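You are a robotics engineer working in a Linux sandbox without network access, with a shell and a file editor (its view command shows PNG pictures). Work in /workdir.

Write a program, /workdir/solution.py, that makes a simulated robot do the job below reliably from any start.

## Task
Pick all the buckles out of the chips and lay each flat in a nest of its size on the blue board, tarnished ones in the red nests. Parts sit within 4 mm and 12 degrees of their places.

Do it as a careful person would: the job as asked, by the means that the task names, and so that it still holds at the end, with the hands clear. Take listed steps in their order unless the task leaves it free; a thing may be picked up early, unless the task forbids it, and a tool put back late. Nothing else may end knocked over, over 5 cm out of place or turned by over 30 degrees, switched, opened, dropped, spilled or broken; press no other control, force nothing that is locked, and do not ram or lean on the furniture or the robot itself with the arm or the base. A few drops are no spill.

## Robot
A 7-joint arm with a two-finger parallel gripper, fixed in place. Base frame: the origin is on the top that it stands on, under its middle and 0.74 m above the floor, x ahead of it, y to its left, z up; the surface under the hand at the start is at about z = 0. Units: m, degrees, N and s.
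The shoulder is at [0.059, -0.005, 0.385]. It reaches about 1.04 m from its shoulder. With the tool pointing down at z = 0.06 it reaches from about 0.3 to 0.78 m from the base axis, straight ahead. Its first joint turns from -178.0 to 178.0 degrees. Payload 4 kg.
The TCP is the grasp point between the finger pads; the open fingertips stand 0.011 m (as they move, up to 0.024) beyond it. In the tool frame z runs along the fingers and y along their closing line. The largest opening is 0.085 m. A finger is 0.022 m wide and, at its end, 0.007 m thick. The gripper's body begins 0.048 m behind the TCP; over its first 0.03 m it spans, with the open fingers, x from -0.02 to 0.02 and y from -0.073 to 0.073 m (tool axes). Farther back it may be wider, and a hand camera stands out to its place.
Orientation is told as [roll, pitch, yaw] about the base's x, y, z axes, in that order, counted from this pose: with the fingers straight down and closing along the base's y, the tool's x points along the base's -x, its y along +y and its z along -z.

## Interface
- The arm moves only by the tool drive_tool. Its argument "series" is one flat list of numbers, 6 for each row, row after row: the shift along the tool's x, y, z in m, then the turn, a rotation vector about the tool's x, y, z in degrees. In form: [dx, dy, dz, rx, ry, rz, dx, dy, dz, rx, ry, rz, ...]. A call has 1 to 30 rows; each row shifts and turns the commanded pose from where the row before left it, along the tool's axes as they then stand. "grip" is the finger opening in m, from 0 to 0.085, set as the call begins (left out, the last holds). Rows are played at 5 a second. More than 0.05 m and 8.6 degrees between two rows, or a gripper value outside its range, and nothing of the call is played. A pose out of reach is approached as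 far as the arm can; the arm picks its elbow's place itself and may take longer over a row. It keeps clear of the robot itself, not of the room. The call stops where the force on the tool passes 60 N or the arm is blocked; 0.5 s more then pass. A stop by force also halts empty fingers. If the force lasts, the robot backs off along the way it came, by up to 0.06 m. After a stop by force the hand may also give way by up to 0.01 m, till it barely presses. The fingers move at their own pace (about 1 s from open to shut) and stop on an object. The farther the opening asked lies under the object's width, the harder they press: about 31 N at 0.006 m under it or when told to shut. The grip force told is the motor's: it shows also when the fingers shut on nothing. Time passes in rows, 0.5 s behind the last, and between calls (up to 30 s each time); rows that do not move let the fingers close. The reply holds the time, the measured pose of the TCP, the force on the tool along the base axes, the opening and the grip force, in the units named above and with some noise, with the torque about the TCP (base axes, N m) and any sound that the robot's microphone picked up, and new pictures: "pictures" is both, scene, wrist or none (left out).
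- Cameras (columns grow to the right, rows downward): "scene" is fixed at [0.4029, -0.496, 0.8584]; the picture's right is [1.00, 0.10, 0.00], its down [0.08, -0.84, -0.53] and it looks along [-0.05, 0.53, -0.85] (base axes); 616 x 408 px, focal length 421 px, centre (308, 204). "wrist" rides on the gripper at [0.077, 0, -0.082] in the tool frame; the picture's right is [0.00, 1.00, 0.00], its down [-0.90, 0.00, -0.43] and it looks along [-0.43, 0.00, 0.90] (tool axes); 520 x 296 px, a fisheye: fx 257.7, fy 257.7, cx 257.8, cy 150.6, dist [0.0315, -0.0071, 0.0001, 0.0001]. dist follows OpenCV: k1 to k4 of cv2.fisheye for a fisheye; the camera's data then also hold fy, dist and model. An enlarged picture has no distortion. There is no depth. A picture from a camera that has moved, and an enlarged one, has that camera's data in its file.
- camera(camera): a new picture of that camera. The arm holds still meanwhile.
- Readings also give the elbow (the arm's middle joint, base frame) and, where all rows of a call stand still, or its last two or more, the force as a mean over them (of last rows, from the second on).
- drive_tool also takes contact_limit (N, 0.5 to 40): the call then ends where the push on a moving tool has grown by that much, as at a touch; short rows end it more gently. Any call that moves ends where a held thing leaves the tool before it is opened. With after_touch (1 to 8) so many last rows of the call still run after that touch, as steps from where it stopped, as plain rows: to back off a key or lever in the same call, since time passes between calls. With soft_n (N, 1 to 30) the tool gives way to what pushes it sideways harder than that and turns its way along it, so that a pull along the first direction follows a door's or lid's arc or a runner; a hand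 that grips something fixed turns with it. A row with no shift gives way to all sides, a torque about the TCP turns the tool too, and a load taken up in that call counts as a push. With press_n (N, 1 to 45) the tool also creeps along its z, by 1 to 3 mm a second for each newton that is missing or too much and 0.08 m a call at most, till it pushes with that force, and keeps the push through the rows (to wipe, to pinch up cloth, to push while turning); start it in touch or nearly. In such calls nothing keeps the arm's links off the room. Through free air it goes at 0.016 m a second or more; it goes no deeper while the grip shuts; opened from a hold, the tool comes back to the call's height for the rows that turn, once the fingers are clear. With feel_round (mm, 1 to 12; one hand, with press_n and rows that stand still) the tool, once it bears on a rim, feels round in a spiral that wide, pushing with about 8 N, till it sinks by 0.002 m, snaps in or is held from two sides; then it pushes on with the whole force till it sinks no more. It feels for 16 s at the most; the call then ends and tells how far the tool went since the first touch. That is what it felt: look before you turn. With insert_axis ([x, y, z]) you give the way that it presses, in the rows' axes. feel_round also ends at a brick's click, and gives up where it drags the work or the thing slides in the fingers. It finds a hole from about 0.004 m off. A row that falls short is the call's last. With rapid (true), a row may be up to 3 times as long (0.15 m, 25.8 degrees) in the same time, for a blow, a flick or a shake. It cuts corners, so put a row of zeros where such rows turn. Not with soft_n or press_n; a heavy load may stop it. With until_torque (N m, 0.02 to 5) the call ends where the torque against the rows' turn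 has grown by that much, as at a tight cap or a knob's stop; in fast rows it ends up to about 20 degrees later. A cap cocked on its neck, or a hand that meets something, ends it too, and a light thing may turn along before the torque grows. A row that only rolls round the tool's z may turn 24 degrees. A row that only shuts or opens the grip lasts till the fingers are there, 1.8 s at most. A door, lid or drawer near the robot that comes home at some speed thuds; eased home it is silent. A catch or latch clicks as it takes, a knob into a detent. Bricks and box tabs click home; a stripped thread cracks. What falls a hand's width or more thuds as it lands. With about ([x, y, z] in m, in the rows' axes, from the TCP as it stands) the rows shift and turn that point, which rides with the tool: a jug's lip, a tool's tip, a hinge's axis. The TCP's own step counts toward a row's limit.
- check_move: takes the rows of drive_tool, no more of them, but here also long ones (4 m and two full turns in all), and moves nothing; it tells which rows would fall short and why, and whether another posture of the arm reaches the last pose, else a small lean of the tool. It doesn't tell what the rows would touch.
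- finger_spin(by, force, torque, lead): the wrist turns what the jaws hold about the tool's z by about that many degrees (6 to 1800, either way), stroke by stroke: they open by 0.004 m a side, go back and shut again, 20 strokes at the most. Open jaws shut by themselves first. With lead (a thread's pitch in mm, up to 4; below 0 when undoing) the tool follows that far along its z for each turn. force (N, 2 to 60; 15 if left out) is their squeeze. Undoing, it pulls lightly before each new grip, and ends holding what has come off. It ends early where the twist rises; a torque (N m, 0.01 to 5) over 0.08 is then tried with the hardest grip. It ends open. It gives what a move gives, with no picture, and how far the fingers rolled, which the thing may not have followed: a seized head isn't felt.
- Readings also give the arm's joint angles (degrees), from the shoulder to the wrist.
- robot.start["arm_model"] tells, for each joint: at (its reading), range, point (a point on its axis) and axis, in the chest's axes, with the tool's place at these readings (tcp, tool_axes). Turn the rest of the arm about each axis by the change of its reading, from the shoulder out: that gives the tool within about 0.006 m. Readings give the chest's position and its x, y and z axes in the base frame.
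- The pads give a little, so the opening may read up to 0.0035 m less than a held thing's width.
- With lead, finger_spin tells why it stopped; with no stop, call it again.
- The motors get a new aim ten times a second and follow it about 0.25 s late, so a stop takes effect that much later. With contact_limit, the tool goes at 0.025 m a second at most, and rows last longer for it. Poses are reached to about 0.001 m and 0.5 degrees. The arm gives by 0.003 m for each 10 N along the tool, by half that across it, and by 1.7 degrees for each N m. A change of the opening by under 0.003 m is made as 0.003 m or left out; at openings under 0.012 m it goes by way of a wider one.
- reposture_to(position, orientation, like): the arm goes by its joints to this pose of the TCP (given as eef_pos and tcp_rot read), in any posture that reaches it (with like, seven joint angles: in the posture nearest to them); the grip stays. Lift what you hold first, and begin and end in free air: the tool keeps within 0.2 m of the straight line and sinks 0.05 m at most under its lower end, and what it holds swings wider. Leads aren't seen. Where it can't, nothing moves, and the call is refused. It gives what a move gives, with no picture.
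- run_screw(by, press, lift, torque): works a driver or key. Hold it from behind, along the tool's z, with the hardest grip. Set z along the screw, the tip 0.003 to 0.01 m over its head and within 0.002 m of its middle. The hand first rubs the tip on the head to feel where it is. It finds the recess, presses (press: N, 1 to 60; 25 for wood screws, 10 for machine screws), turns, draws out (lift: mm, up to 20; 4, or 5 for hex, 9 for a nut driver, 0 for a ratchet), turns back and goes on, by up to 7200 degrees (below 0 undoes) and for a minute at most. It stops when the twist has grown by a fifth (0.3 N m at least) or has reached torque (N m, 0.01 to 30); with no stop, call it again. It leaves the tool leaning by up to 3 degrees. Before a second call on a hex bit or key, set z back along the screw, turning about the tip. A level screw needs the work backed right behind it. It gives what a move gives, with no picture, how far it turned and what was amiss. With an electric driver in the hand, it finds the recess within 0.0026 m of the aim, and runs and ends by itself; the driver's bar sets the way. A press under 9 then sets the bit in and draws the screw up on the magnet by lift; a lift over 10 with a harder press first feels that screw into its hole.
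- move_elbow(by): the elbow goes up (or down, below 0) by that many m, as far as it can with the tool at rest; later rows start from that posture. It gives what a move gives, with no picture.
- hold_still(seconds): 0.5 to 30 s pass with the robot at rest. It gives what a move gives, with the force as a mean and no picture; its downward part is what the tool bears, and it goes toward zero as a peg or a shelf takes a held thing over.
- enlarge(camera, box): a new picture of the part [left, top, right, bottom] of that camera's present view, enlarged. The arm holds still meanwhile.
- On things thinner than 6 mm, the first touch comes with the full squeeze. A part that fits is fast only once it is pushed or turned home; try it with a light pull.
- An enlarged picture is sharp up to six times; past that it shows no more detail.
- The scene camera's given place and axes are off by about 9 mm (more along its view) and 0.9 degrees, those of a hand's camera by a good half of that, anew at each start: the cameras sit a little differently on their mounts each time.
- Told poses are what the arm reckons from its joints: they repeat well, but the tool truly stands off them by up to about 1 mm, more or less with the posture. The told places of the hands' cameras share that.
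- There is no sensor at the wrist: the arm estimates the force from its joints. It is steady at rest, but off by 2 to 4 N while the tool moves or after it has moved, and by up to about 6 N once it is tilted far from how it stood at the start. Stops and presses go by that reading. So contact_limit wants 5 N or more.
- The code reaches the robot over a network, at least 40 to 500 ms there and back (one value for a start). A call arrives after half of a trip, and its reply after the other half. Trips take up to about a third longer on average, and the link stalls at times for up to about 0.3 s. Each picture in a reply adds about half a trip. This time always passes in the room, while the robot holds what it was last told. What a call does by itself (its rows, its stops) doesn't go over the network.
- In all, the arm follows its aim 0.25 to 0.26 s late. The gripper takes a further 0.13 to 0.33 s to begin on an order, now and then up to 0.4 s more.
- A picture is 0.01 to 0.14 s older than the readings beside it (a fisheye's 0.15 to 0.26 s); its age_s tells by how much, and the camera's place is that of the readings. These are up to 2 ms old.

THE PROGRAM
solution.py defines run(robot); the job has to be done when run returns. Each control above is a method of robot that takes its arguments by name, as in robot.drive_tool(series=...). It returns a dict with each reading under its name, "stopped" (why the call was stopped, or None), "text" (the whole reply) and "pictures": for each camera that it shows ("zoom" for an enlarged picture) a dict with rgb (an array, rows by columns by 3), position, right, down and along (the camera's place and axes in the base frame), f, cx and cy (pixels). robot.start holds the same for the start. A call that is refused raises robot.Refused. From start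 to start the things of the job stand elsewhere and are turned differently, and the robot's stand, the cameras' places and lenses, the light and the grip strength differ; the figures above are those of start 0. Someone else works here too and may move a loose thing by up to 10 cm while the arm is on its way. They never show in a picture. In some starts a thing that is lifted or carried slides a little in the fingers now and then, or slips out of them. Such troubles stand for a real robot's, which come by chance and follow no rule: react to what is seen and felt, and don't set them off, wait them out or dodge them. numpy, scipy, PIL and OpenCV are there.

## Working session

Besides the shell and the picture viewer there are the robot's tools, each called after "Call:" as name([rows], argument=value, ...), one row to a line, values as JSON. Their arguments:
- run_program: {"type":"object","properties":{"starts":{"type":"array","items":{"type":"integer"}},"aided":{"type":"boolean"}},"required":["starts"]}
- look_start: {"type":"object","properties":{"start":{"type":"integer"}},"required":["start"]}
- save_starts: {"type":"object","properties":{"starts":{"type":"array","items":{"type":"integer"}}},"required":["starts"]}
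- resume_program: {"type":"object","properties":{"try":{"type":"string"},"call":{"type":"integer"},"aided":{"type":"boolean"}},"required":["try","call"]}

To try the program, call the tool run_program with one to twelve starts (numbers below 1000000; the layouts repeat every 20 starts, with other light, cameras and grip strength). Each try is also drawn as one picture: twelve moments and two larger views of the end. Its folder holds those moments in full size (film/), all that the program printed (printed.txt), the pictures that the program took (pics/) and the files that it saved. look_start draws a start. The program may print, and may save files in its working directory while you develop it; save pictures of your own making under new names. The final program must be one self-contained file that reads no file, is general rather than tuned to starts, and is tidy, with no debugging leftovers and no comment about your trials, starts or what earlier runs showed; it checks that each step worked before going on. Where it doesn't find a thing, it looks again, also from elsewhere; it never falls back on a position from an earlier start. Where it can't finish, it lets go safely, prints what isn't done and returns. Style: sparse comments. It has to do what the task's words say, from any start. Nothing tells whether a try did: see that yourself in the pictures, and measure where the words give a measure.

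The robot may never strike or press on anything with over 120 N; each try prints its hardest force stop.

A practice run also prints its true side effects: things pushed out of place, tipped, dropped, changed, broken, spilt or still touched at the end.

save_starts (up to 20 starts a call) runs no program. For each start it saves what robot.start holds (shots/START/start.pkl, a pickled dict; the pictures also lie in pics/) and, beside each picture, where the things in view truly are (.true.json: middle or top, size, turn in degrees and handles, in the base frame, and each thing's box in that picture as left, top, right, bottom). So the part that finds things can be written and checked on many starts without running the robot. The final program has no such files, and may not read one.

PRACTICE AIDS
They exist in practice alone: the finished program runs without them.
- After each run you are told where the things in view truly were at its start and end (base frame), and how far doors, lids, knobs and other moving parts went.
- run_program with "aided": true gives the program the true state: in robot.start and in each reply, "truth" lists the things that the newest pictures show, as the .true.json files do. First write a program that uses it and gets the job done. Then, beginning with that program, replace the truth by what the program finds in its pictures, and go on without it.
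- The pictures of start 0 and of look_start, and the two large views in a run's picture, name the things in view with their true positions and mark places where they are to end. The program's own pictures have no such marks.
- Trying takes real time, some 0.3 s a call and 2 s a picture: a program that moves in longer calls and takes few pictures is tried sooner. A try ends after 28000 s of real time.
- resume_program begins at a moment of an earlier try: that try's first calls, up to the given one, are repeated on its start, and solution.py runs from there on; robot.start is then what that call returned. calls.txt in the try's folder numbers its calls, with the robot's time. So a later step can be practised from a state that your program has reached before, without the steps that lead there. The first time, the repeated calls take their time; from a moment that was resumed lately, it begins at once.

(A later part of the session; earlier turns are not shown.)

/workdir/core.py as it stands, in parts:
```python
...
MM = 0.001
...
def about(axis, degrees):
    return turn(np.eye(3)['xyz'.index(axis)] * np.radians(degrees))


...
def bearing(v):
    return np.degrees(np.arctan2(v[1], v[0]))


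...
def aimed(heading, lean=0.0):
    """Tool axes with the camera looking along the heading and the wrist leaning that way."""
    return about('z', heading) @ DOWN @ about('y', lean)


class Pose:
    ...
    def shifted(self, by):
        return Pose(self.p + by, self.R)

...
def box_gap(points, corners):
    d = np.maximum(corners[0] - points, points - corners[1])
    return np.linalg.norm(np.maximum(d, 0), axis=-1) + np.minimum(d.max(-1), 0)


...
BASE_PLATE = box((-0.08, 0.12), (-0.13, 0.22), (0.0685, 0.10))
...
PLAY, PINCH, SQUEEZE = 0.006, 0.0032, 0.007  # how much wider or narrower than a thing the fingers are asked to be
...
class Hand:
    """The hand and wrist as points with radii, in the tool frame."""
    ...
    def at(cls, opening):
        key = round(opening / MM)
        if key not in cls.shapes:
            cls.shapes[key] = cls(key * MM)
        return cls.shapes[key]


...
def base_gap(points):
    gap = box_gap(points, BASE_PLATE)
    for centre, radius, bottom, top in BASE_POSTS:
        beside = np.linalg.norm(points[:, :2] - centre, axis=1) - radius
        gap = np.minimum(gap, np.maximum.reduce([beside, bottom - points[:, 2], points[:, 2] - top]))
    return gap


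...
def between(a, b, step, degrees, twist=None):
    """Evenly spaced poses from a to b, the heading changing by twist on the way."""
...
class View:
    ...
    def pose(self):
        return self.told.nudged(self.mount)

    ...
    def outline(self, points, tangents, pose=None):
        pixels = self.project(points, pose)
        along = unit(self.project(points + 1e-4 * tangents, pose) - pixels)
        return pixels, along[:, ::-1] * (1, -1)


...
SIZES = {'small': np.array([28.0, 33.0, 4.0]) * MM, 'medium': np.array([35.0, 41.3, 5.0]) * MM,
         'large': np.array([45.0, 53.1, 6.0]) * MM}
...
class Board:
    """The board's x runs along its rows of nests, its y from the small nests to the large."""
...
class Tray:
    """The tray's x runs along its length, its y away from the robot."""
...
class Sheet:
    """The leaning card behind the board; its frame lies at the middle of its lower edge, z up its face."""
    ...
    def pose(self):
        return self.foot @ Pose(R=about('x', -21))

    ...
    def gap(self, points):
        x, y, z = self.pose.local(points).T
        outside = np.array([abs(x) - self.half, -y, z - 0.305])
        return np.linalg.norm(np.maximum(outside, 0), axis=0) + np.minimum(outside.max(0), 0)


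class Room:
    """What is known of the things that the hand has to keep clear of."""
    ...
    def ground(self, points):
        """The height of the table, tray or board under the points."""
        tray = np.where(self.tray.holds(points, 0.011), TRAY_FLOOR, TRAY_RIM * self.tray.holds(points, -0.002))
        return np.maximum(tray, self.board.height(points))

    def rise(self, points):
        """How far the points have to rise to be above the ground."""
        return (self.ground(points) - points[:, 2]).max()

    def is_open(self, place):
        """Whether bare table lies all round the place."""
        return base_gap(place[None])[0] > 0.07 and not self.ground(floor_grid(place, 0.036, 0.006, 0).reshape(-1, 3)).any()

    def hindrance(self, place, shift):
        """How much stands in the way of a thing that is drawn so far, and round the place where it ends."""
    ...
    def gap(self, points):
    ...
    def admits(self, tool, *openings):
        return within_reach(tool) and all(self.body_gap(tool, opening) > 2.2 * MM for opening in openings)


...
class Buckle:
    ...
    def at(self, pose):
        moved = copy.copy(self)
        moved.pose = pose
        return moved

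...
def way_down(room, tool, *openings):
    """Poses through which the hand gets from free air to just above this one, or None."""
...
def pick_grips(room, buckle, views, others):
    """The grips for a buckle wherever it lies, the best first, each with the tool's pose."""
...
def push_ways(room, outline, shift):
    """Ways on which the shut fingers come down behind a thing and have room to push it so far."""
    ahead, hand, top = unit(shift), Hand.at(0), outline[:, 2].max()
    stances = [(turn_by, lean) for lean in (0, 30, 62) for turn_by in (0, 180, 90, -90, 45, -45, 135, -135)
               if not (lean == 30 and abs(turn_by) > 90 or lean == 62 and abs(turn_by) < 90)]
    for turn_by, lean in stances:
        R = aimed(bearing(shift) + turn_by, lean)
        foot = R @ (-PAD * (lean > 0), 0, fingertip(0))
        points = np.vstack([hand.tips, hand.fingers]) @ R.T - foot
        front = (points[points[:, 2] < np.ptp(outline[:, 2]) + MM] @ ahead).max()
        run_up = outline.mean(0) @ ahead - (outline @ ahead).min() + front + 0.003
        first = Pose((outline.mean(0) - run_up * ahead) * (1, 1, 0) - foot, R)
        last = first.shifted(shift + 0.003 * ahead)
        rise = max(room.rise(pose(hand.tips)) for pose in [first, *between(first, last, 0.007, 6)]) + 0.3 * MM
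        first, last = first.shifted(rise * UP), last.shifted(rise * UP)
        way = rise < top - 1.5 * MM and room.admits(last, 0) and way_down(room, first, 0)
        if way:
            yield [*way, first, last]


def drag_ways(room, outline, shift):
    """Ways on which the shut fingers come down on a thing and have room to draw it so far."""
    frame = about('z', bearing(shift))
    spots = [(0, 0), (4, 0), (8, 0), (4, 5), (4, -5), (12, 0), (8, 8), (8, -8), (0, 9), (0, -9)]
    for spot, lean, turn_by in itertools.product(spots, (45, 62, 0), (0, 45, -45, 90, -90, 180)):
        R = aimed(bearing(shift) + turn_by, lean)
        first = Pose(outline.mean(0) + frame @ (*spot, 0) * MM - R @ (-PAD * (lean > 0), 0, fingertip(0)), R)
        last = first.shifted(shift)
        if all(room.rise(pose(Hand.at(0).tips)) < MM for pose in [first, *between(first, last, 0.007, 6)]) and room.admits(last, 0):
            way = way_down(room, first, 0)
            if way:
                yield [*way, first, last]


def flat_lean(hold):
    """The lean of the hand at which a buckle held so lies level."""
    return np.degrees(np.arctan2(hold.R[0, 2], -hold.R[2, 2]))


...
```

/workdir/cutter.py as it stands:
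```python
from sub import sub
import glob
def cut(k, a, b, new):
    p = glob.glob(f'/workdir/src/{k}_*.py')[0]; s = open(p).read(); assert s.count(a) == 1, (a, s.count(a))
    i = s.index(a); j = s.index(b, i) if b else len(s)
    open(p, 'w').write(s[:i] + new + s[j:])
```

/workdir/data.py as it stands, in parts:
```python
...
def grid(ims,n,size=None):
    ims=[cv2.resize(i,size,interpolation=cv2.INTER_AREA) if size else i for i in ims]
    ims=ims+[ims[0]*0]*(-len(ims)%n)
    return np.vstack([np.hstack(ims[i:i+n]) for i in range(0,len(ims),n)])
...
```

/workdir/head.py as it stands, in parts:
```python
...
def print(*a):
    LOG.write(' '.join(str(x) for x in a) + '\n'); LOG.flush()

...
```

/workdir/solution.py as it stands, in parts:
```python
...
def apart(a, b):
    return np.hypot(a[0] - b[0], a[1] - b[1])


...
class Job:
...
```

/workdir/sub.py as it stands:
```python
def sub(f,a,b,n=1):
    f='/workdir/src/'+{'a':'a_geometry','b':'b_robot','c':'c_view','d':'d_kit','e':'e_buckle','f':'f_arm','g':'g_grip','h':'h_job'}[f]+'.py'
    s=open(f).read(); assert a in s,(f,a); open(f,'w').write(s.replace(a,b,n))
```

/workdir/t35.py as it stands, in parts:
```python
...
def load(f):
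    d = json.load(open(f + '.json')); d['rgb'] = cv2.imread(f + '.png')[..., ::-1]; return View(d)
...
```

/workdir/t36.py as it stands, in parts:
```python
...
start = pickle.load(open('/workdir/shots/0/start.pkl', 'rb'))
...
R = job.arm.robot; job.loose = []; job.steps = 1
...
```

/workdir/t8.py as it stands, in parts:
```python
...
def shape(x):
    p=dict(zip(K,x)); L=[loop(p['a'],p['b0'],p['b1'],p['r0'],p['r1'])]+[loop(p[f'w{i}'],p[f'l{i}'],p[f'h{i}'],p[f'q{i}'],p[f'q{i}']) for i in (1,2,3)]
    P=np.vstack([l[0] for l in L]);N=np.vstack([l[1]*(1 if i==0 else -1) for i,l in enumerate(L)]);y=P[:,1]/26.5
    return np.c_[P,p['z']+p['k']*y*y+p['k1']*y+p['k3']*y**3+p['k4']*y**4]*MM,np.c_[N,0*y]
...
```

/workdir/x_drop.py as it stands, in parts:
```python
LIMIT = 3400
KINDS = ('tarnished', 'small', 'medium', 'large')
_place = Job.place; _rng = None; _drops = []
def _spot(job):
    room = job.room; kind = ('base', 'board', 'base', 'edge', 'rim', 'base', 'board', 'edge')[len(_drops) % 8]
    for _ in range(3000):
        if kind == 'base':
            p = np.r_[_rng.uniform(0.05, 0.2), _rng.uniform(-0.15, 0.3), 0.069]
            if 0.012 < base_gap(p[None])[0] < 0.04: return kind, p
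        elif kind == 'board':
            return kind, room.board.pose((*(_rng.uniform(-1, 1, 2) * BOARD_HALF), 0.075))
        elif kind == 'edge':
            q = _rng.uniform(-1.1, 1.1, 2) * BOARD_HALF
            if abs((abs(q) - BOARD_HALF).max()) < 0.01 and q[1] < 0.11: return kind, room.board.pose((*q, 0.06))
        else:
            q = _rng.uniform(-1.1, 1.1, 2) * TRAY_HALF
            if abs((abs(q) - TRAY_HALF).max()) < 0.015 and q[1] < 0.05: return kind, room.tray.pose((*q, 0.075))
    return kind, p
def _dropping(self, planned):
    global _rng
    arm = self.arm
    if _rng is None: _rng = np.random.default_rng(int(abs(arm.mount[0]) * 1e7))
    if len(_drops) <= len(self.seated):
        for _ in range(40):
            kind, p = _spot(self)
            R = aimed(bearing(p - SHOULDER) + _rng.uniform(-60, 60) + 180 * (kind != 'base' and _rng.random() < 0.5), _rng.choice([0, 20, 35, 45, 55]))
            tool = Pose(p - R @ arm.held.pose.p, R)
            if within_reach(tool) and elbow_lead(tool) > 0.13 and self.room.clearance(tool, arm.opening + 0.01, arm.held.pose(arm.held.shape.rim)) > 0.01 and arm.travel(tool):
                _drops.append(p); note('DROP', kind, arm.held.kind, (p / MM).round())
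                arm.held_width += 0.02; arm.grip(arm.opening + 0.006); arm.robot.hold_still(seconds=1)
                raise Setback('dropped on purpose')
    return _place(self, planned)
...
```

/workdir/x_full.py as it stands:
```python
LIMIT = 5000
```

```bash
cd /workdir && python3 t36.py 2>&1 | tail -12 | cut -c1-200; cat rv.py | head -30
```

```text
(<small [400.    0.    1.9] yaw 1.1 tilt 1.0 s -0.02 c 0.04 b -0.10>, False)
['017.pkl', '013.pkl', '008.pkl', '002.pkl', '004.pkl', '011.pkl', '014.pkl', '003.pkl', '005.pkl', '007.pkl', '001.pkl', '012.pkl', '015.pkl', '006.pkl', '010.pkl', '016.pkl', '009.pkl']
<stray [493.  39.   4.] 14x6 chip True> True None 0.7258074283599854
[]
<stray [504.  39.   4.] 36x6 chip False> True <small [ 0.   0.  11.9] yaw 0.0 tilt 90.0 s 0.50 c 0.00 b 0.00> 0.9043254852294922
[<small [626.  -4.   2.] yaw 120.0 tilt 0.0 s 0.50 c 0.00 b 0.00>]
[<stray [122. 172.  20.] 7x3 chip True>, <stray [132. 178.  20.] 21x11 chip True>, <stray [-126.  205.    4.] 10x4 chip True>, <stray [-100.  359.    4.] 7x4 chip True>, <stray [-27. 480.   4.] 16x13 
Traceback (most recent call last):
  File "/workdir/t36.py", line 44, in <module>
    b = Buckle('small', room.tray.pose @ Pose((0.15, 0.1, 0.008))); job.loose = [b]; print(job.drag(b.pose.p)); job.recover(); print(b)
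                                                                                           ^^^^^^^^
AttributeError: 'Job' object has no attribute 'drag'
"""views of a run, rebuilt from its pictures and log"""
import json,glob,re
from data import *
num=lambda s:[float(x) for x in re.findall(r'-?\d+\.?\d*(?:e-?\d+)?',s)]
def room_in(run):
    L=open(f'runs/{run}/log.txt').read().splitlines(); g=lambda k:num([l for l in L if k in l][-1].split(k)[1])
    r=Room(); b=g('board at'); r.board=Board(Pose(b[:3],about('z',b[3]))); t=g('tray aligned'); r.tray=Tray(Pose(t[:3],about('z',t[3])))
    s=g(' sheet '); r.sheet=Sheet(r.board); r.sheet.half=0.212; r.sheet.foot=r.board.pose@Pose(s[:3],about('z',s[3]))
    c=g('calibrated'); return r,np.r_[np.array(c[:3])*MM,np.radians(c[3:6])],L
def views_in(run,t0=0,t1=1e9,want=lambda v:True):
    r,mount,L=room_in(run); T=[]
    for l in L:
        if '    at [' in l:
            n=num(l.split(' at ')[1]); T.append((int(l.split()[0]),Pose(n[:3],Rotation.from_euler('xyz',n[3:6],degrees=True).as_matrix()@DOWN),num(l.split(' w ')[1])[0]))
    C=np.array([t[1](CAMERA.p) for t in T]); at=0; gains=None
    W=[]
    for f in sorted(glob.glob(f'runs/{run}/pics/*_wrist.json'))[1:4]:
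        p=json.load(open(f)); p['rgb']=cv2.imread(f[:-4]+'png')[:,:,::-1]; W.append(View(p))
    gains=r.tray.gains(W)
    for f in sorted(glob.glob(f'runs/{run}/pics/*_zoom.json'),key=lambda f:int(f.split('/')[-1].split('_')[0])):
        p=json.load(open(f)); d=np.linalg.norm(C[at:]-p['position'],axis=1); k=np.nonzero(d<0.002)[0]
        if not len(k): continue
        at+=k[0]
        if not t0<=T[at][0]<=t1: continue
        p['rgb']=cv2.imread(f[:-4]+'png')[:,:,::-1]; v=View(p,T[at][1],T[at][2],mount,gains); v.t=T[at][0]; v.name=f.split('/')[-1][:-5]
        if want(v): yield r,v
def aim(v,z): e=v.pose.p; a=v.pose.R@np.r_[(v.size/2-v.centre)/v.f,1]; return e+a*(z-e[2])/a[2]
```

```bash
cd /workdir && sed -i 's/job.drag(b.pose.p)/job.shift(b.pose(b.shape.rim))/' t36.py && python3 t36.py 2>&1 | tail -3 | cut -c1-200; python3 build.py core; cat > t60.py <<'E'
from core import *
import sys,time,multiprocessing as mp
BP=dict(A=(0.1775,0.1987,-45),B=(0.248,0.1985,-45),C=(0.141,0.304,-45),D=(0.086,0.266,0),E=(0.178,0.269,-45),F=(0.315,0.115,-90))
def mk(k):
    r=Room(); x,y,a=BP[k]; r.board=Board(Pose((x,y,0),about('z',a))); r.tray=Tray(r.board.pose@Pose((0.37,0.006,0)))
    r.sheet=Sheet(r.board); r.sheet.half=0.212; r.sheet.foot=r.board.pose@Pose((0.18,0.16,0)); return r
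class V:
    def shows(s,p): return np.zeros(len(p),bool)
import core
core.colour_map=lambda views,name,grid:(np.zeros(grid.shape[:2],np.float32),None)
core.flat_tops=lambda v,p:np.zeros((0,4))
def grip_ok(r,b):
    return any(way_down(r,t,g.width+PLAY) for g,t in itertools.islice(core.pick_grips(r,b,[None],[]),12))
def free(r,b):
    pts=b.pose(b.shape.rim); return r.ground(pts).max()==0 and base_gap(pts).min()>0 and r.sheet.gap(pts).min()>0.003
def one(a):
    k,seed=a; rng=np.random.default_rng(seed); r=mk(k)
    while True:
        q=rng.uniform((-0.2,-0.2),(0.25,0.16)); size=rng.choice(['small','small','medium','large'])
        b=Buckle(size,Pose(r.board.pose((*q,SIZES[size][2]/2)),about('z',rng.uniform(0,360))))
        if free(r,b) and not r.is_open(b.pose.p) and box_gap(b.pose.p*(1,1,0)+(0,0,0.08),BASE_PLATE)>-0.001 or (free(r,b) and rng.random()<0.0): break
    log=[]; t0=time.time()
    for step in range(6):
        if grip_ok(r,b): return k,q,size,log,True,time.time()-t0
        place=b.pose.p; outline=b.pose(b.shape.rim)
        shifts=[about('z',angle)@(length,0,0) for angle in range(0,360,15) for length in (0.02,0.04,0.06)]
        shifts.sort(key=lambda s:r.hindrance(place,s)+0.002*rng.normal())
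        ways=((m,w,s) for start in (0,12,24) for m in (push_ways,) for s in shifts[start:start+12] for w in itertools.islice(m(r,outline,s),1))
        c=next(ways,None)
        if not c: log.append('none'); continue
        s=c[2]; moved=0
        for f in np.linspace(0.1,1,10):
            if free(r,b.at(b.pose.shifted(f*s))): moved=f
            else: break
        b.pose=b.pose.shifted(moved*s); log.append(((r.board.pose.R.T@s)[:2]/MM).round().tolist()+[round(moved,1)])
    return k,q,size,log,grip_ok(r,b),time.time()-t0
with mp.Pool(8) as P: R=P.map(one,[(k,s) for k in BP for s in range(60)])
print(len(R),sum(not x[3] for x in R),'direct;',sum(x[4] for x in R),'ok')
for k,q,size,log,ok,t in R:
    if len(log)>2 or not ok: print(k,(q/MM).round(),size,log,ok,round(t))
E
nproc; time python3 t60.py 2>&1 | cut -c1-200 | tail -50
```

```text
    t0 = time.time(); print(p, job.drag(np.array(p)), time.time() - t0)
                               ^^^^^^^^
AttributeError: 'Job' object has no attribute 'drag'
2
  option 2.8 risk 0.0 of 690
  option 3.5 risk 0.0 of 690
  option 5.8 risk 0.0 of 144
  option 1.5 risk 0.0 of 753
  option 0.0 risk 0.0 of 677
  option 2.6 risk 0.0 of 826
  option 3.0 risk 0.0 of 746
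  option 0.0 risk 0.0 of 690
  option 1.6 risk 0.0 of 826
  option 2.2 risk 0.0 of 826
  option 0.8 risk 0.0 of 516
  option 3.5 risk 0.0 of 690
  option 1.0 risk 0.0 of 362
  option 2.0 risk 0.0 of 610
  option 6.7 risk 0.0 of 648
  option 8.8 risk 0.0 of 648
360 320 direct; 329 ok
A [ 101. -148.] small ['none', 'none', 'none', 'none', 'none', 'none'] False 40
A [-171. -134.] medium ['none', 'none', 'none', 'none', 'none', 'none'] False 59
A [ 118. -161.] large ['none', 'none', 'none', 'none', 'none', 'none'] False 51
B [-171. -134.] medium ['none', 'none', 'none', 'none', 'none', 'none'] False 57
C [ 183. -197.] small [[-14.0, 14.0, 1.0], 'none', 'none', 'none', 'none', 'none'] False 58
C [ 177. -181.] small ['none', 'none', 'none', 'none', 'none', 'none'] False 59
C [ 180. -169.] medium [[14.0, -14.0, 1.0], [-10.0, 17.0, 1.0], [20.0, -0.0, 1.0], [58.0, -16.0, 1.0]] True 26
C [ 155. -186.] small ['none', 'none', 'none', 'none', 'none', 'none'] False 56
D [-176.  -62.] medium ['none', 'none', 'none', 'none', 'none', 'none'] False 51
D [-195. -131.] small ['none', 'none', 'none', 'none', 'none', 'none'] False 60
D [-197. -135.] medium ['none', 'none', 'none', 'none', 'none', 'none'] False 63
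D [  44. -162.] large [[10.0, 17.0, 0.5], [10.0, 17.0, 0], [10.0, 17.0, 0], [10.0, 17.0, 0], [10.0, 17.0, 0], [10.0, 17.0, 0]] False 38
D [-180. -137.] small ['none', 'none', 'none', 'none', 'none', 'none'] False 57
D [-170.  -16.] small ['none', 'none', 'none', 'none', 'none', 'none'] False 47
D [-199. -130.] small ['none', 'none', 'none', 'none', 'none', 'none'] False 60
D [-182.  -39.] medium ['none', 'none', 'none', 'none', 'none', 'none'] False 70
D [-182. -116.] small ['none', 'none', 'none', 'none', 'none', 'none'] False 42
D [-178. -159.] medium ['none', 'none', 'none', 'none', 'none', 'none'] False 19
D [-200. -184.] medium ['none', 'none', 'none', 'none', 'none', 'none'] False 14
D [-171.  -89.] small ['none', 'none', 'none', 'none', 'none', 'none'] False 40
D [-183. -105.] small ['none', 'none', 'none', 'none', 'none', 'none'] False 58
D [-179.  -85.] medium ['none', 'none', 'none', 'none', 'none', 'none'] False 50
D [-190. -168.] large ['none', 'none', 'none', 'none', 'none', 'none'] False 29
D [-170. -162.] small ['none', 'none', 'none', 'none', 'none', 'none'] False 14
D [-180.  -89.] small ['none', 'none', 'none', 'none', 'none', 'none'] False 11
D [-192. -149.] medium ['none', 'none', 'none', 'none', 'none', 'none'] False 63
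D [-171.  -24.] small ['none', 'none', 'none', 'none', 'none', 'none'] False 61
D [-181.  -78.] small ['none', 'none', 'none', 'none', 'none', 'none'] False 40
E [ 111. -180.] small ['none', 'none', 'none', 'none', 'none', 'none'] False 56
E [  87. -155.] medium ['none', 'none', 'none', 'none', 'none', 'none'] False 44
F [ 169. -131.] small ['none', 'none', 'none', 'none', 'none', 'none'] False 36
F [ 208. -172.] medium [[-52.0, 30.0, 0.5], [-14.0, 14.0, 0], [-14.0, 14.0, 0], [-58.0, 16.0, 0.4]] True 16
F [ 172. -160.] medium [[-14.0, 14.0, 0.8], [20.0, -0.0, 0.5], [19.0, -5.0, 0], [19.0, -5.0, 0], [19.0, -5.0, 0], [19.0, -5.0, 0]] False 21
real	5m16.014s
user	9m27.196s
sys	0m0.615s
```

```bash
cd /workdir && cat > e3.py <<'E'
from cutter import *
cut('g', "def drag_ways(", "def flat_lean(", '''def drag_ways(room, outline, shift):
    """Ways on which the shut fingers come down on a thing, best with a corner that catches in a slot, and draw it so far."""
    frame, tips = about('z', bearing(shift)), Hand.at(0).tips
    spots = [(0, 0), (5, 0), (10, 0), (5, 7), (5, -7)]
    stances = [(lean, roll) for roll in (20, -20, 0) for lean in (30, 45, 62)] + [(0, 0)]
    for spot, (lean, roll), turn_by in itertools.product(spots, stances, (0, 45, -45, 90, -90, 180)):
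        R = aimed(bearing(shift) + turn_by, lean) @ about('z', roll)
        foot = R @ tips[tips @ R[2] < (tips @ R[2]).min() + 1e-5].mean(0)
        first = Pose(outline.mean(0) + frame @ (*spot, 0) * MM - foot, R)
        last = first.shifted(shift)
        if all(room.rise(first.shifted(s * shift)(tips)) < MM for s in np.linspace(0, 1, 7)) and room.admits(last, 0):
            way = way_down(room, first, 0)
            if way:
                yield [*way, first, last]


''')
sub('g', "rise = max(room.rise(pose(hand.tips)) for pose in [first, *between(first, last, 0.007, 6)]) + 0.3 * MM",
 "rise = max(room.rise(hand.tips @ R.T + place) for place in np.linspace(first.p, last.p, 10)) + 0.3 * MM")
E
python3 e3.py; sed -i 's/job.drag(np.array(p))/job.shift(Buckle("small", Pose(p)).shape.rim + p)/' t36.py
python3 - <<'E'
import pickle
P={i:pickle.load(open(f'/workdir/shots/{i}/start.pkl','rb'))['eef_pos'] for i in range(20)}
print(P)
E
head -1 runs/023_start201/log.txt; grep -m1 " at " runs/023_start201/log.txt | cut -c1-80;  grep -m1 " at " runs/023_start210/log.txt | cut -c1-80
python3 build.py x_full.py; python3 t36.py 2>&1 | tail -8 | cut -c1-200
```

```text
{0: [0.5292, 0.1229, 0.2644], 1: [0.4769, -0.28, 0.3229], 2: [0.5257, -0.1391, 0.2762], 3: [0.2349, 0.4553, 0.3376], 4: [0.5412, -0.0497, 0.3407], 5: [0.5665, -0.1046, 0.2835], 6: [0.5431, -0.0274, 0.2521], 7: [0.3133, 0.3365, 0.3508], 8: [0.4957, -0.2245, 0.3382], 9: [0.4751, -0.2644, 0.3191], 10: [0.5423, 0.0401, 0.3446], 11: [0.5616, 0.1191, 0.2476], 12: [0.4617, 0.1508, 0.2699], 13: [0.5168, -0.1676, 0.344], 14: [0.52, 0.1581, 0.3323], 15: [0.5163, 0.0359, 0.3175], 16: [0.5274, -0.1304, 0.3176], 17: [0.521, 0.1783, 0.271], 18: [0.5125, 0.0955, 0.2904], 19: [0.4085, 0.1359, 0.2771]}
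   0 tray 1.13 [ 0.51  -0.038  0.   ] 135
   0     at [ 0.4996 -0.2285  0.3403] [0.0, -0.1, 0.0] h 27 q [ -10   30   28   
   0     at [0.4045 0.2998 0.3405] [0.0, 0.1, 0.1] h 319 q [ 33  24 -12  89   5 
  47   option 6.8 risk 0.0 of 690
  47   grip <grip h 0 lean 45 along 2.1 sink 3.0 bite 1.7 span 3.4> for None
  47   again <small [124.9  39.7   1.9] yaw 20.8 tilt 1.1 s 0.02 c 0.03 b -0.09>
  47   closed 33.2 of 33.2 high 0.0 25
  47   place small [ 36. -42.] drop 7.4 short 0.0
  47   held <small [124.9 224.3  38. ] yaw 3.5 tilt 7.2 s 0.02 c 0.07 b -0.12> was -0.02 change [-3.5  0.3  3.5] [-5.7  4.4  3.5] 
  47 SETBACK no buckle shows in the fingers
```

```bash
cd /workdir && python3 - <<'E'
s=open('x_drop.py').read()
s=s.replace("KINDS = ('tarnished', 'small', 'medium', 'large')\n","")
s=s.replace("('base', 'board', 'base', 'edge', 'rim', 'base', 'board', 'edge')","('gap', 'base', 'gap', 'edge', 'gap', 'base', 'rim', 'gap')")
s=s.replace("        elif kind == 'board':","""        elif kind == 'gap':
            p = room.board.pose((_rng.uniform(0.16, 0.178), _rng.uniform(-0.15, 0.05), 0.065))
            if base_gap(p[None])[0] > 0.02: return kind, p
        elif kind == 'board':""")
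s=s.replace("    if len(_drops) <= len(self.seated):","    if _mode(self) and len(_drops) <= len(self.seated):")
s+='''
def _mode(job):
    return any(apart(job.room.board.pose.p, p) < 0.02 for p in ((0.1775, 0.1987), (0.141, 0.304), (0.315, 0.115)))
_work = Job.work
def _ordered(self):
    global KINDS
    if _mode(self): KINDS = ('tarnished', 'small', 'medium', 'large')
    return _work(self)
Job.work = _ordered
'''
s=s.replace('LIMIT = 3400','LIMIT = 3000')
open('x_mix.py','w').write(s)
E
python3 build.py x_mix.py; cp -r src src_024; python3 -m pyflakes solution.py | head
```

```text
python3.13: No module named pyflakes
```

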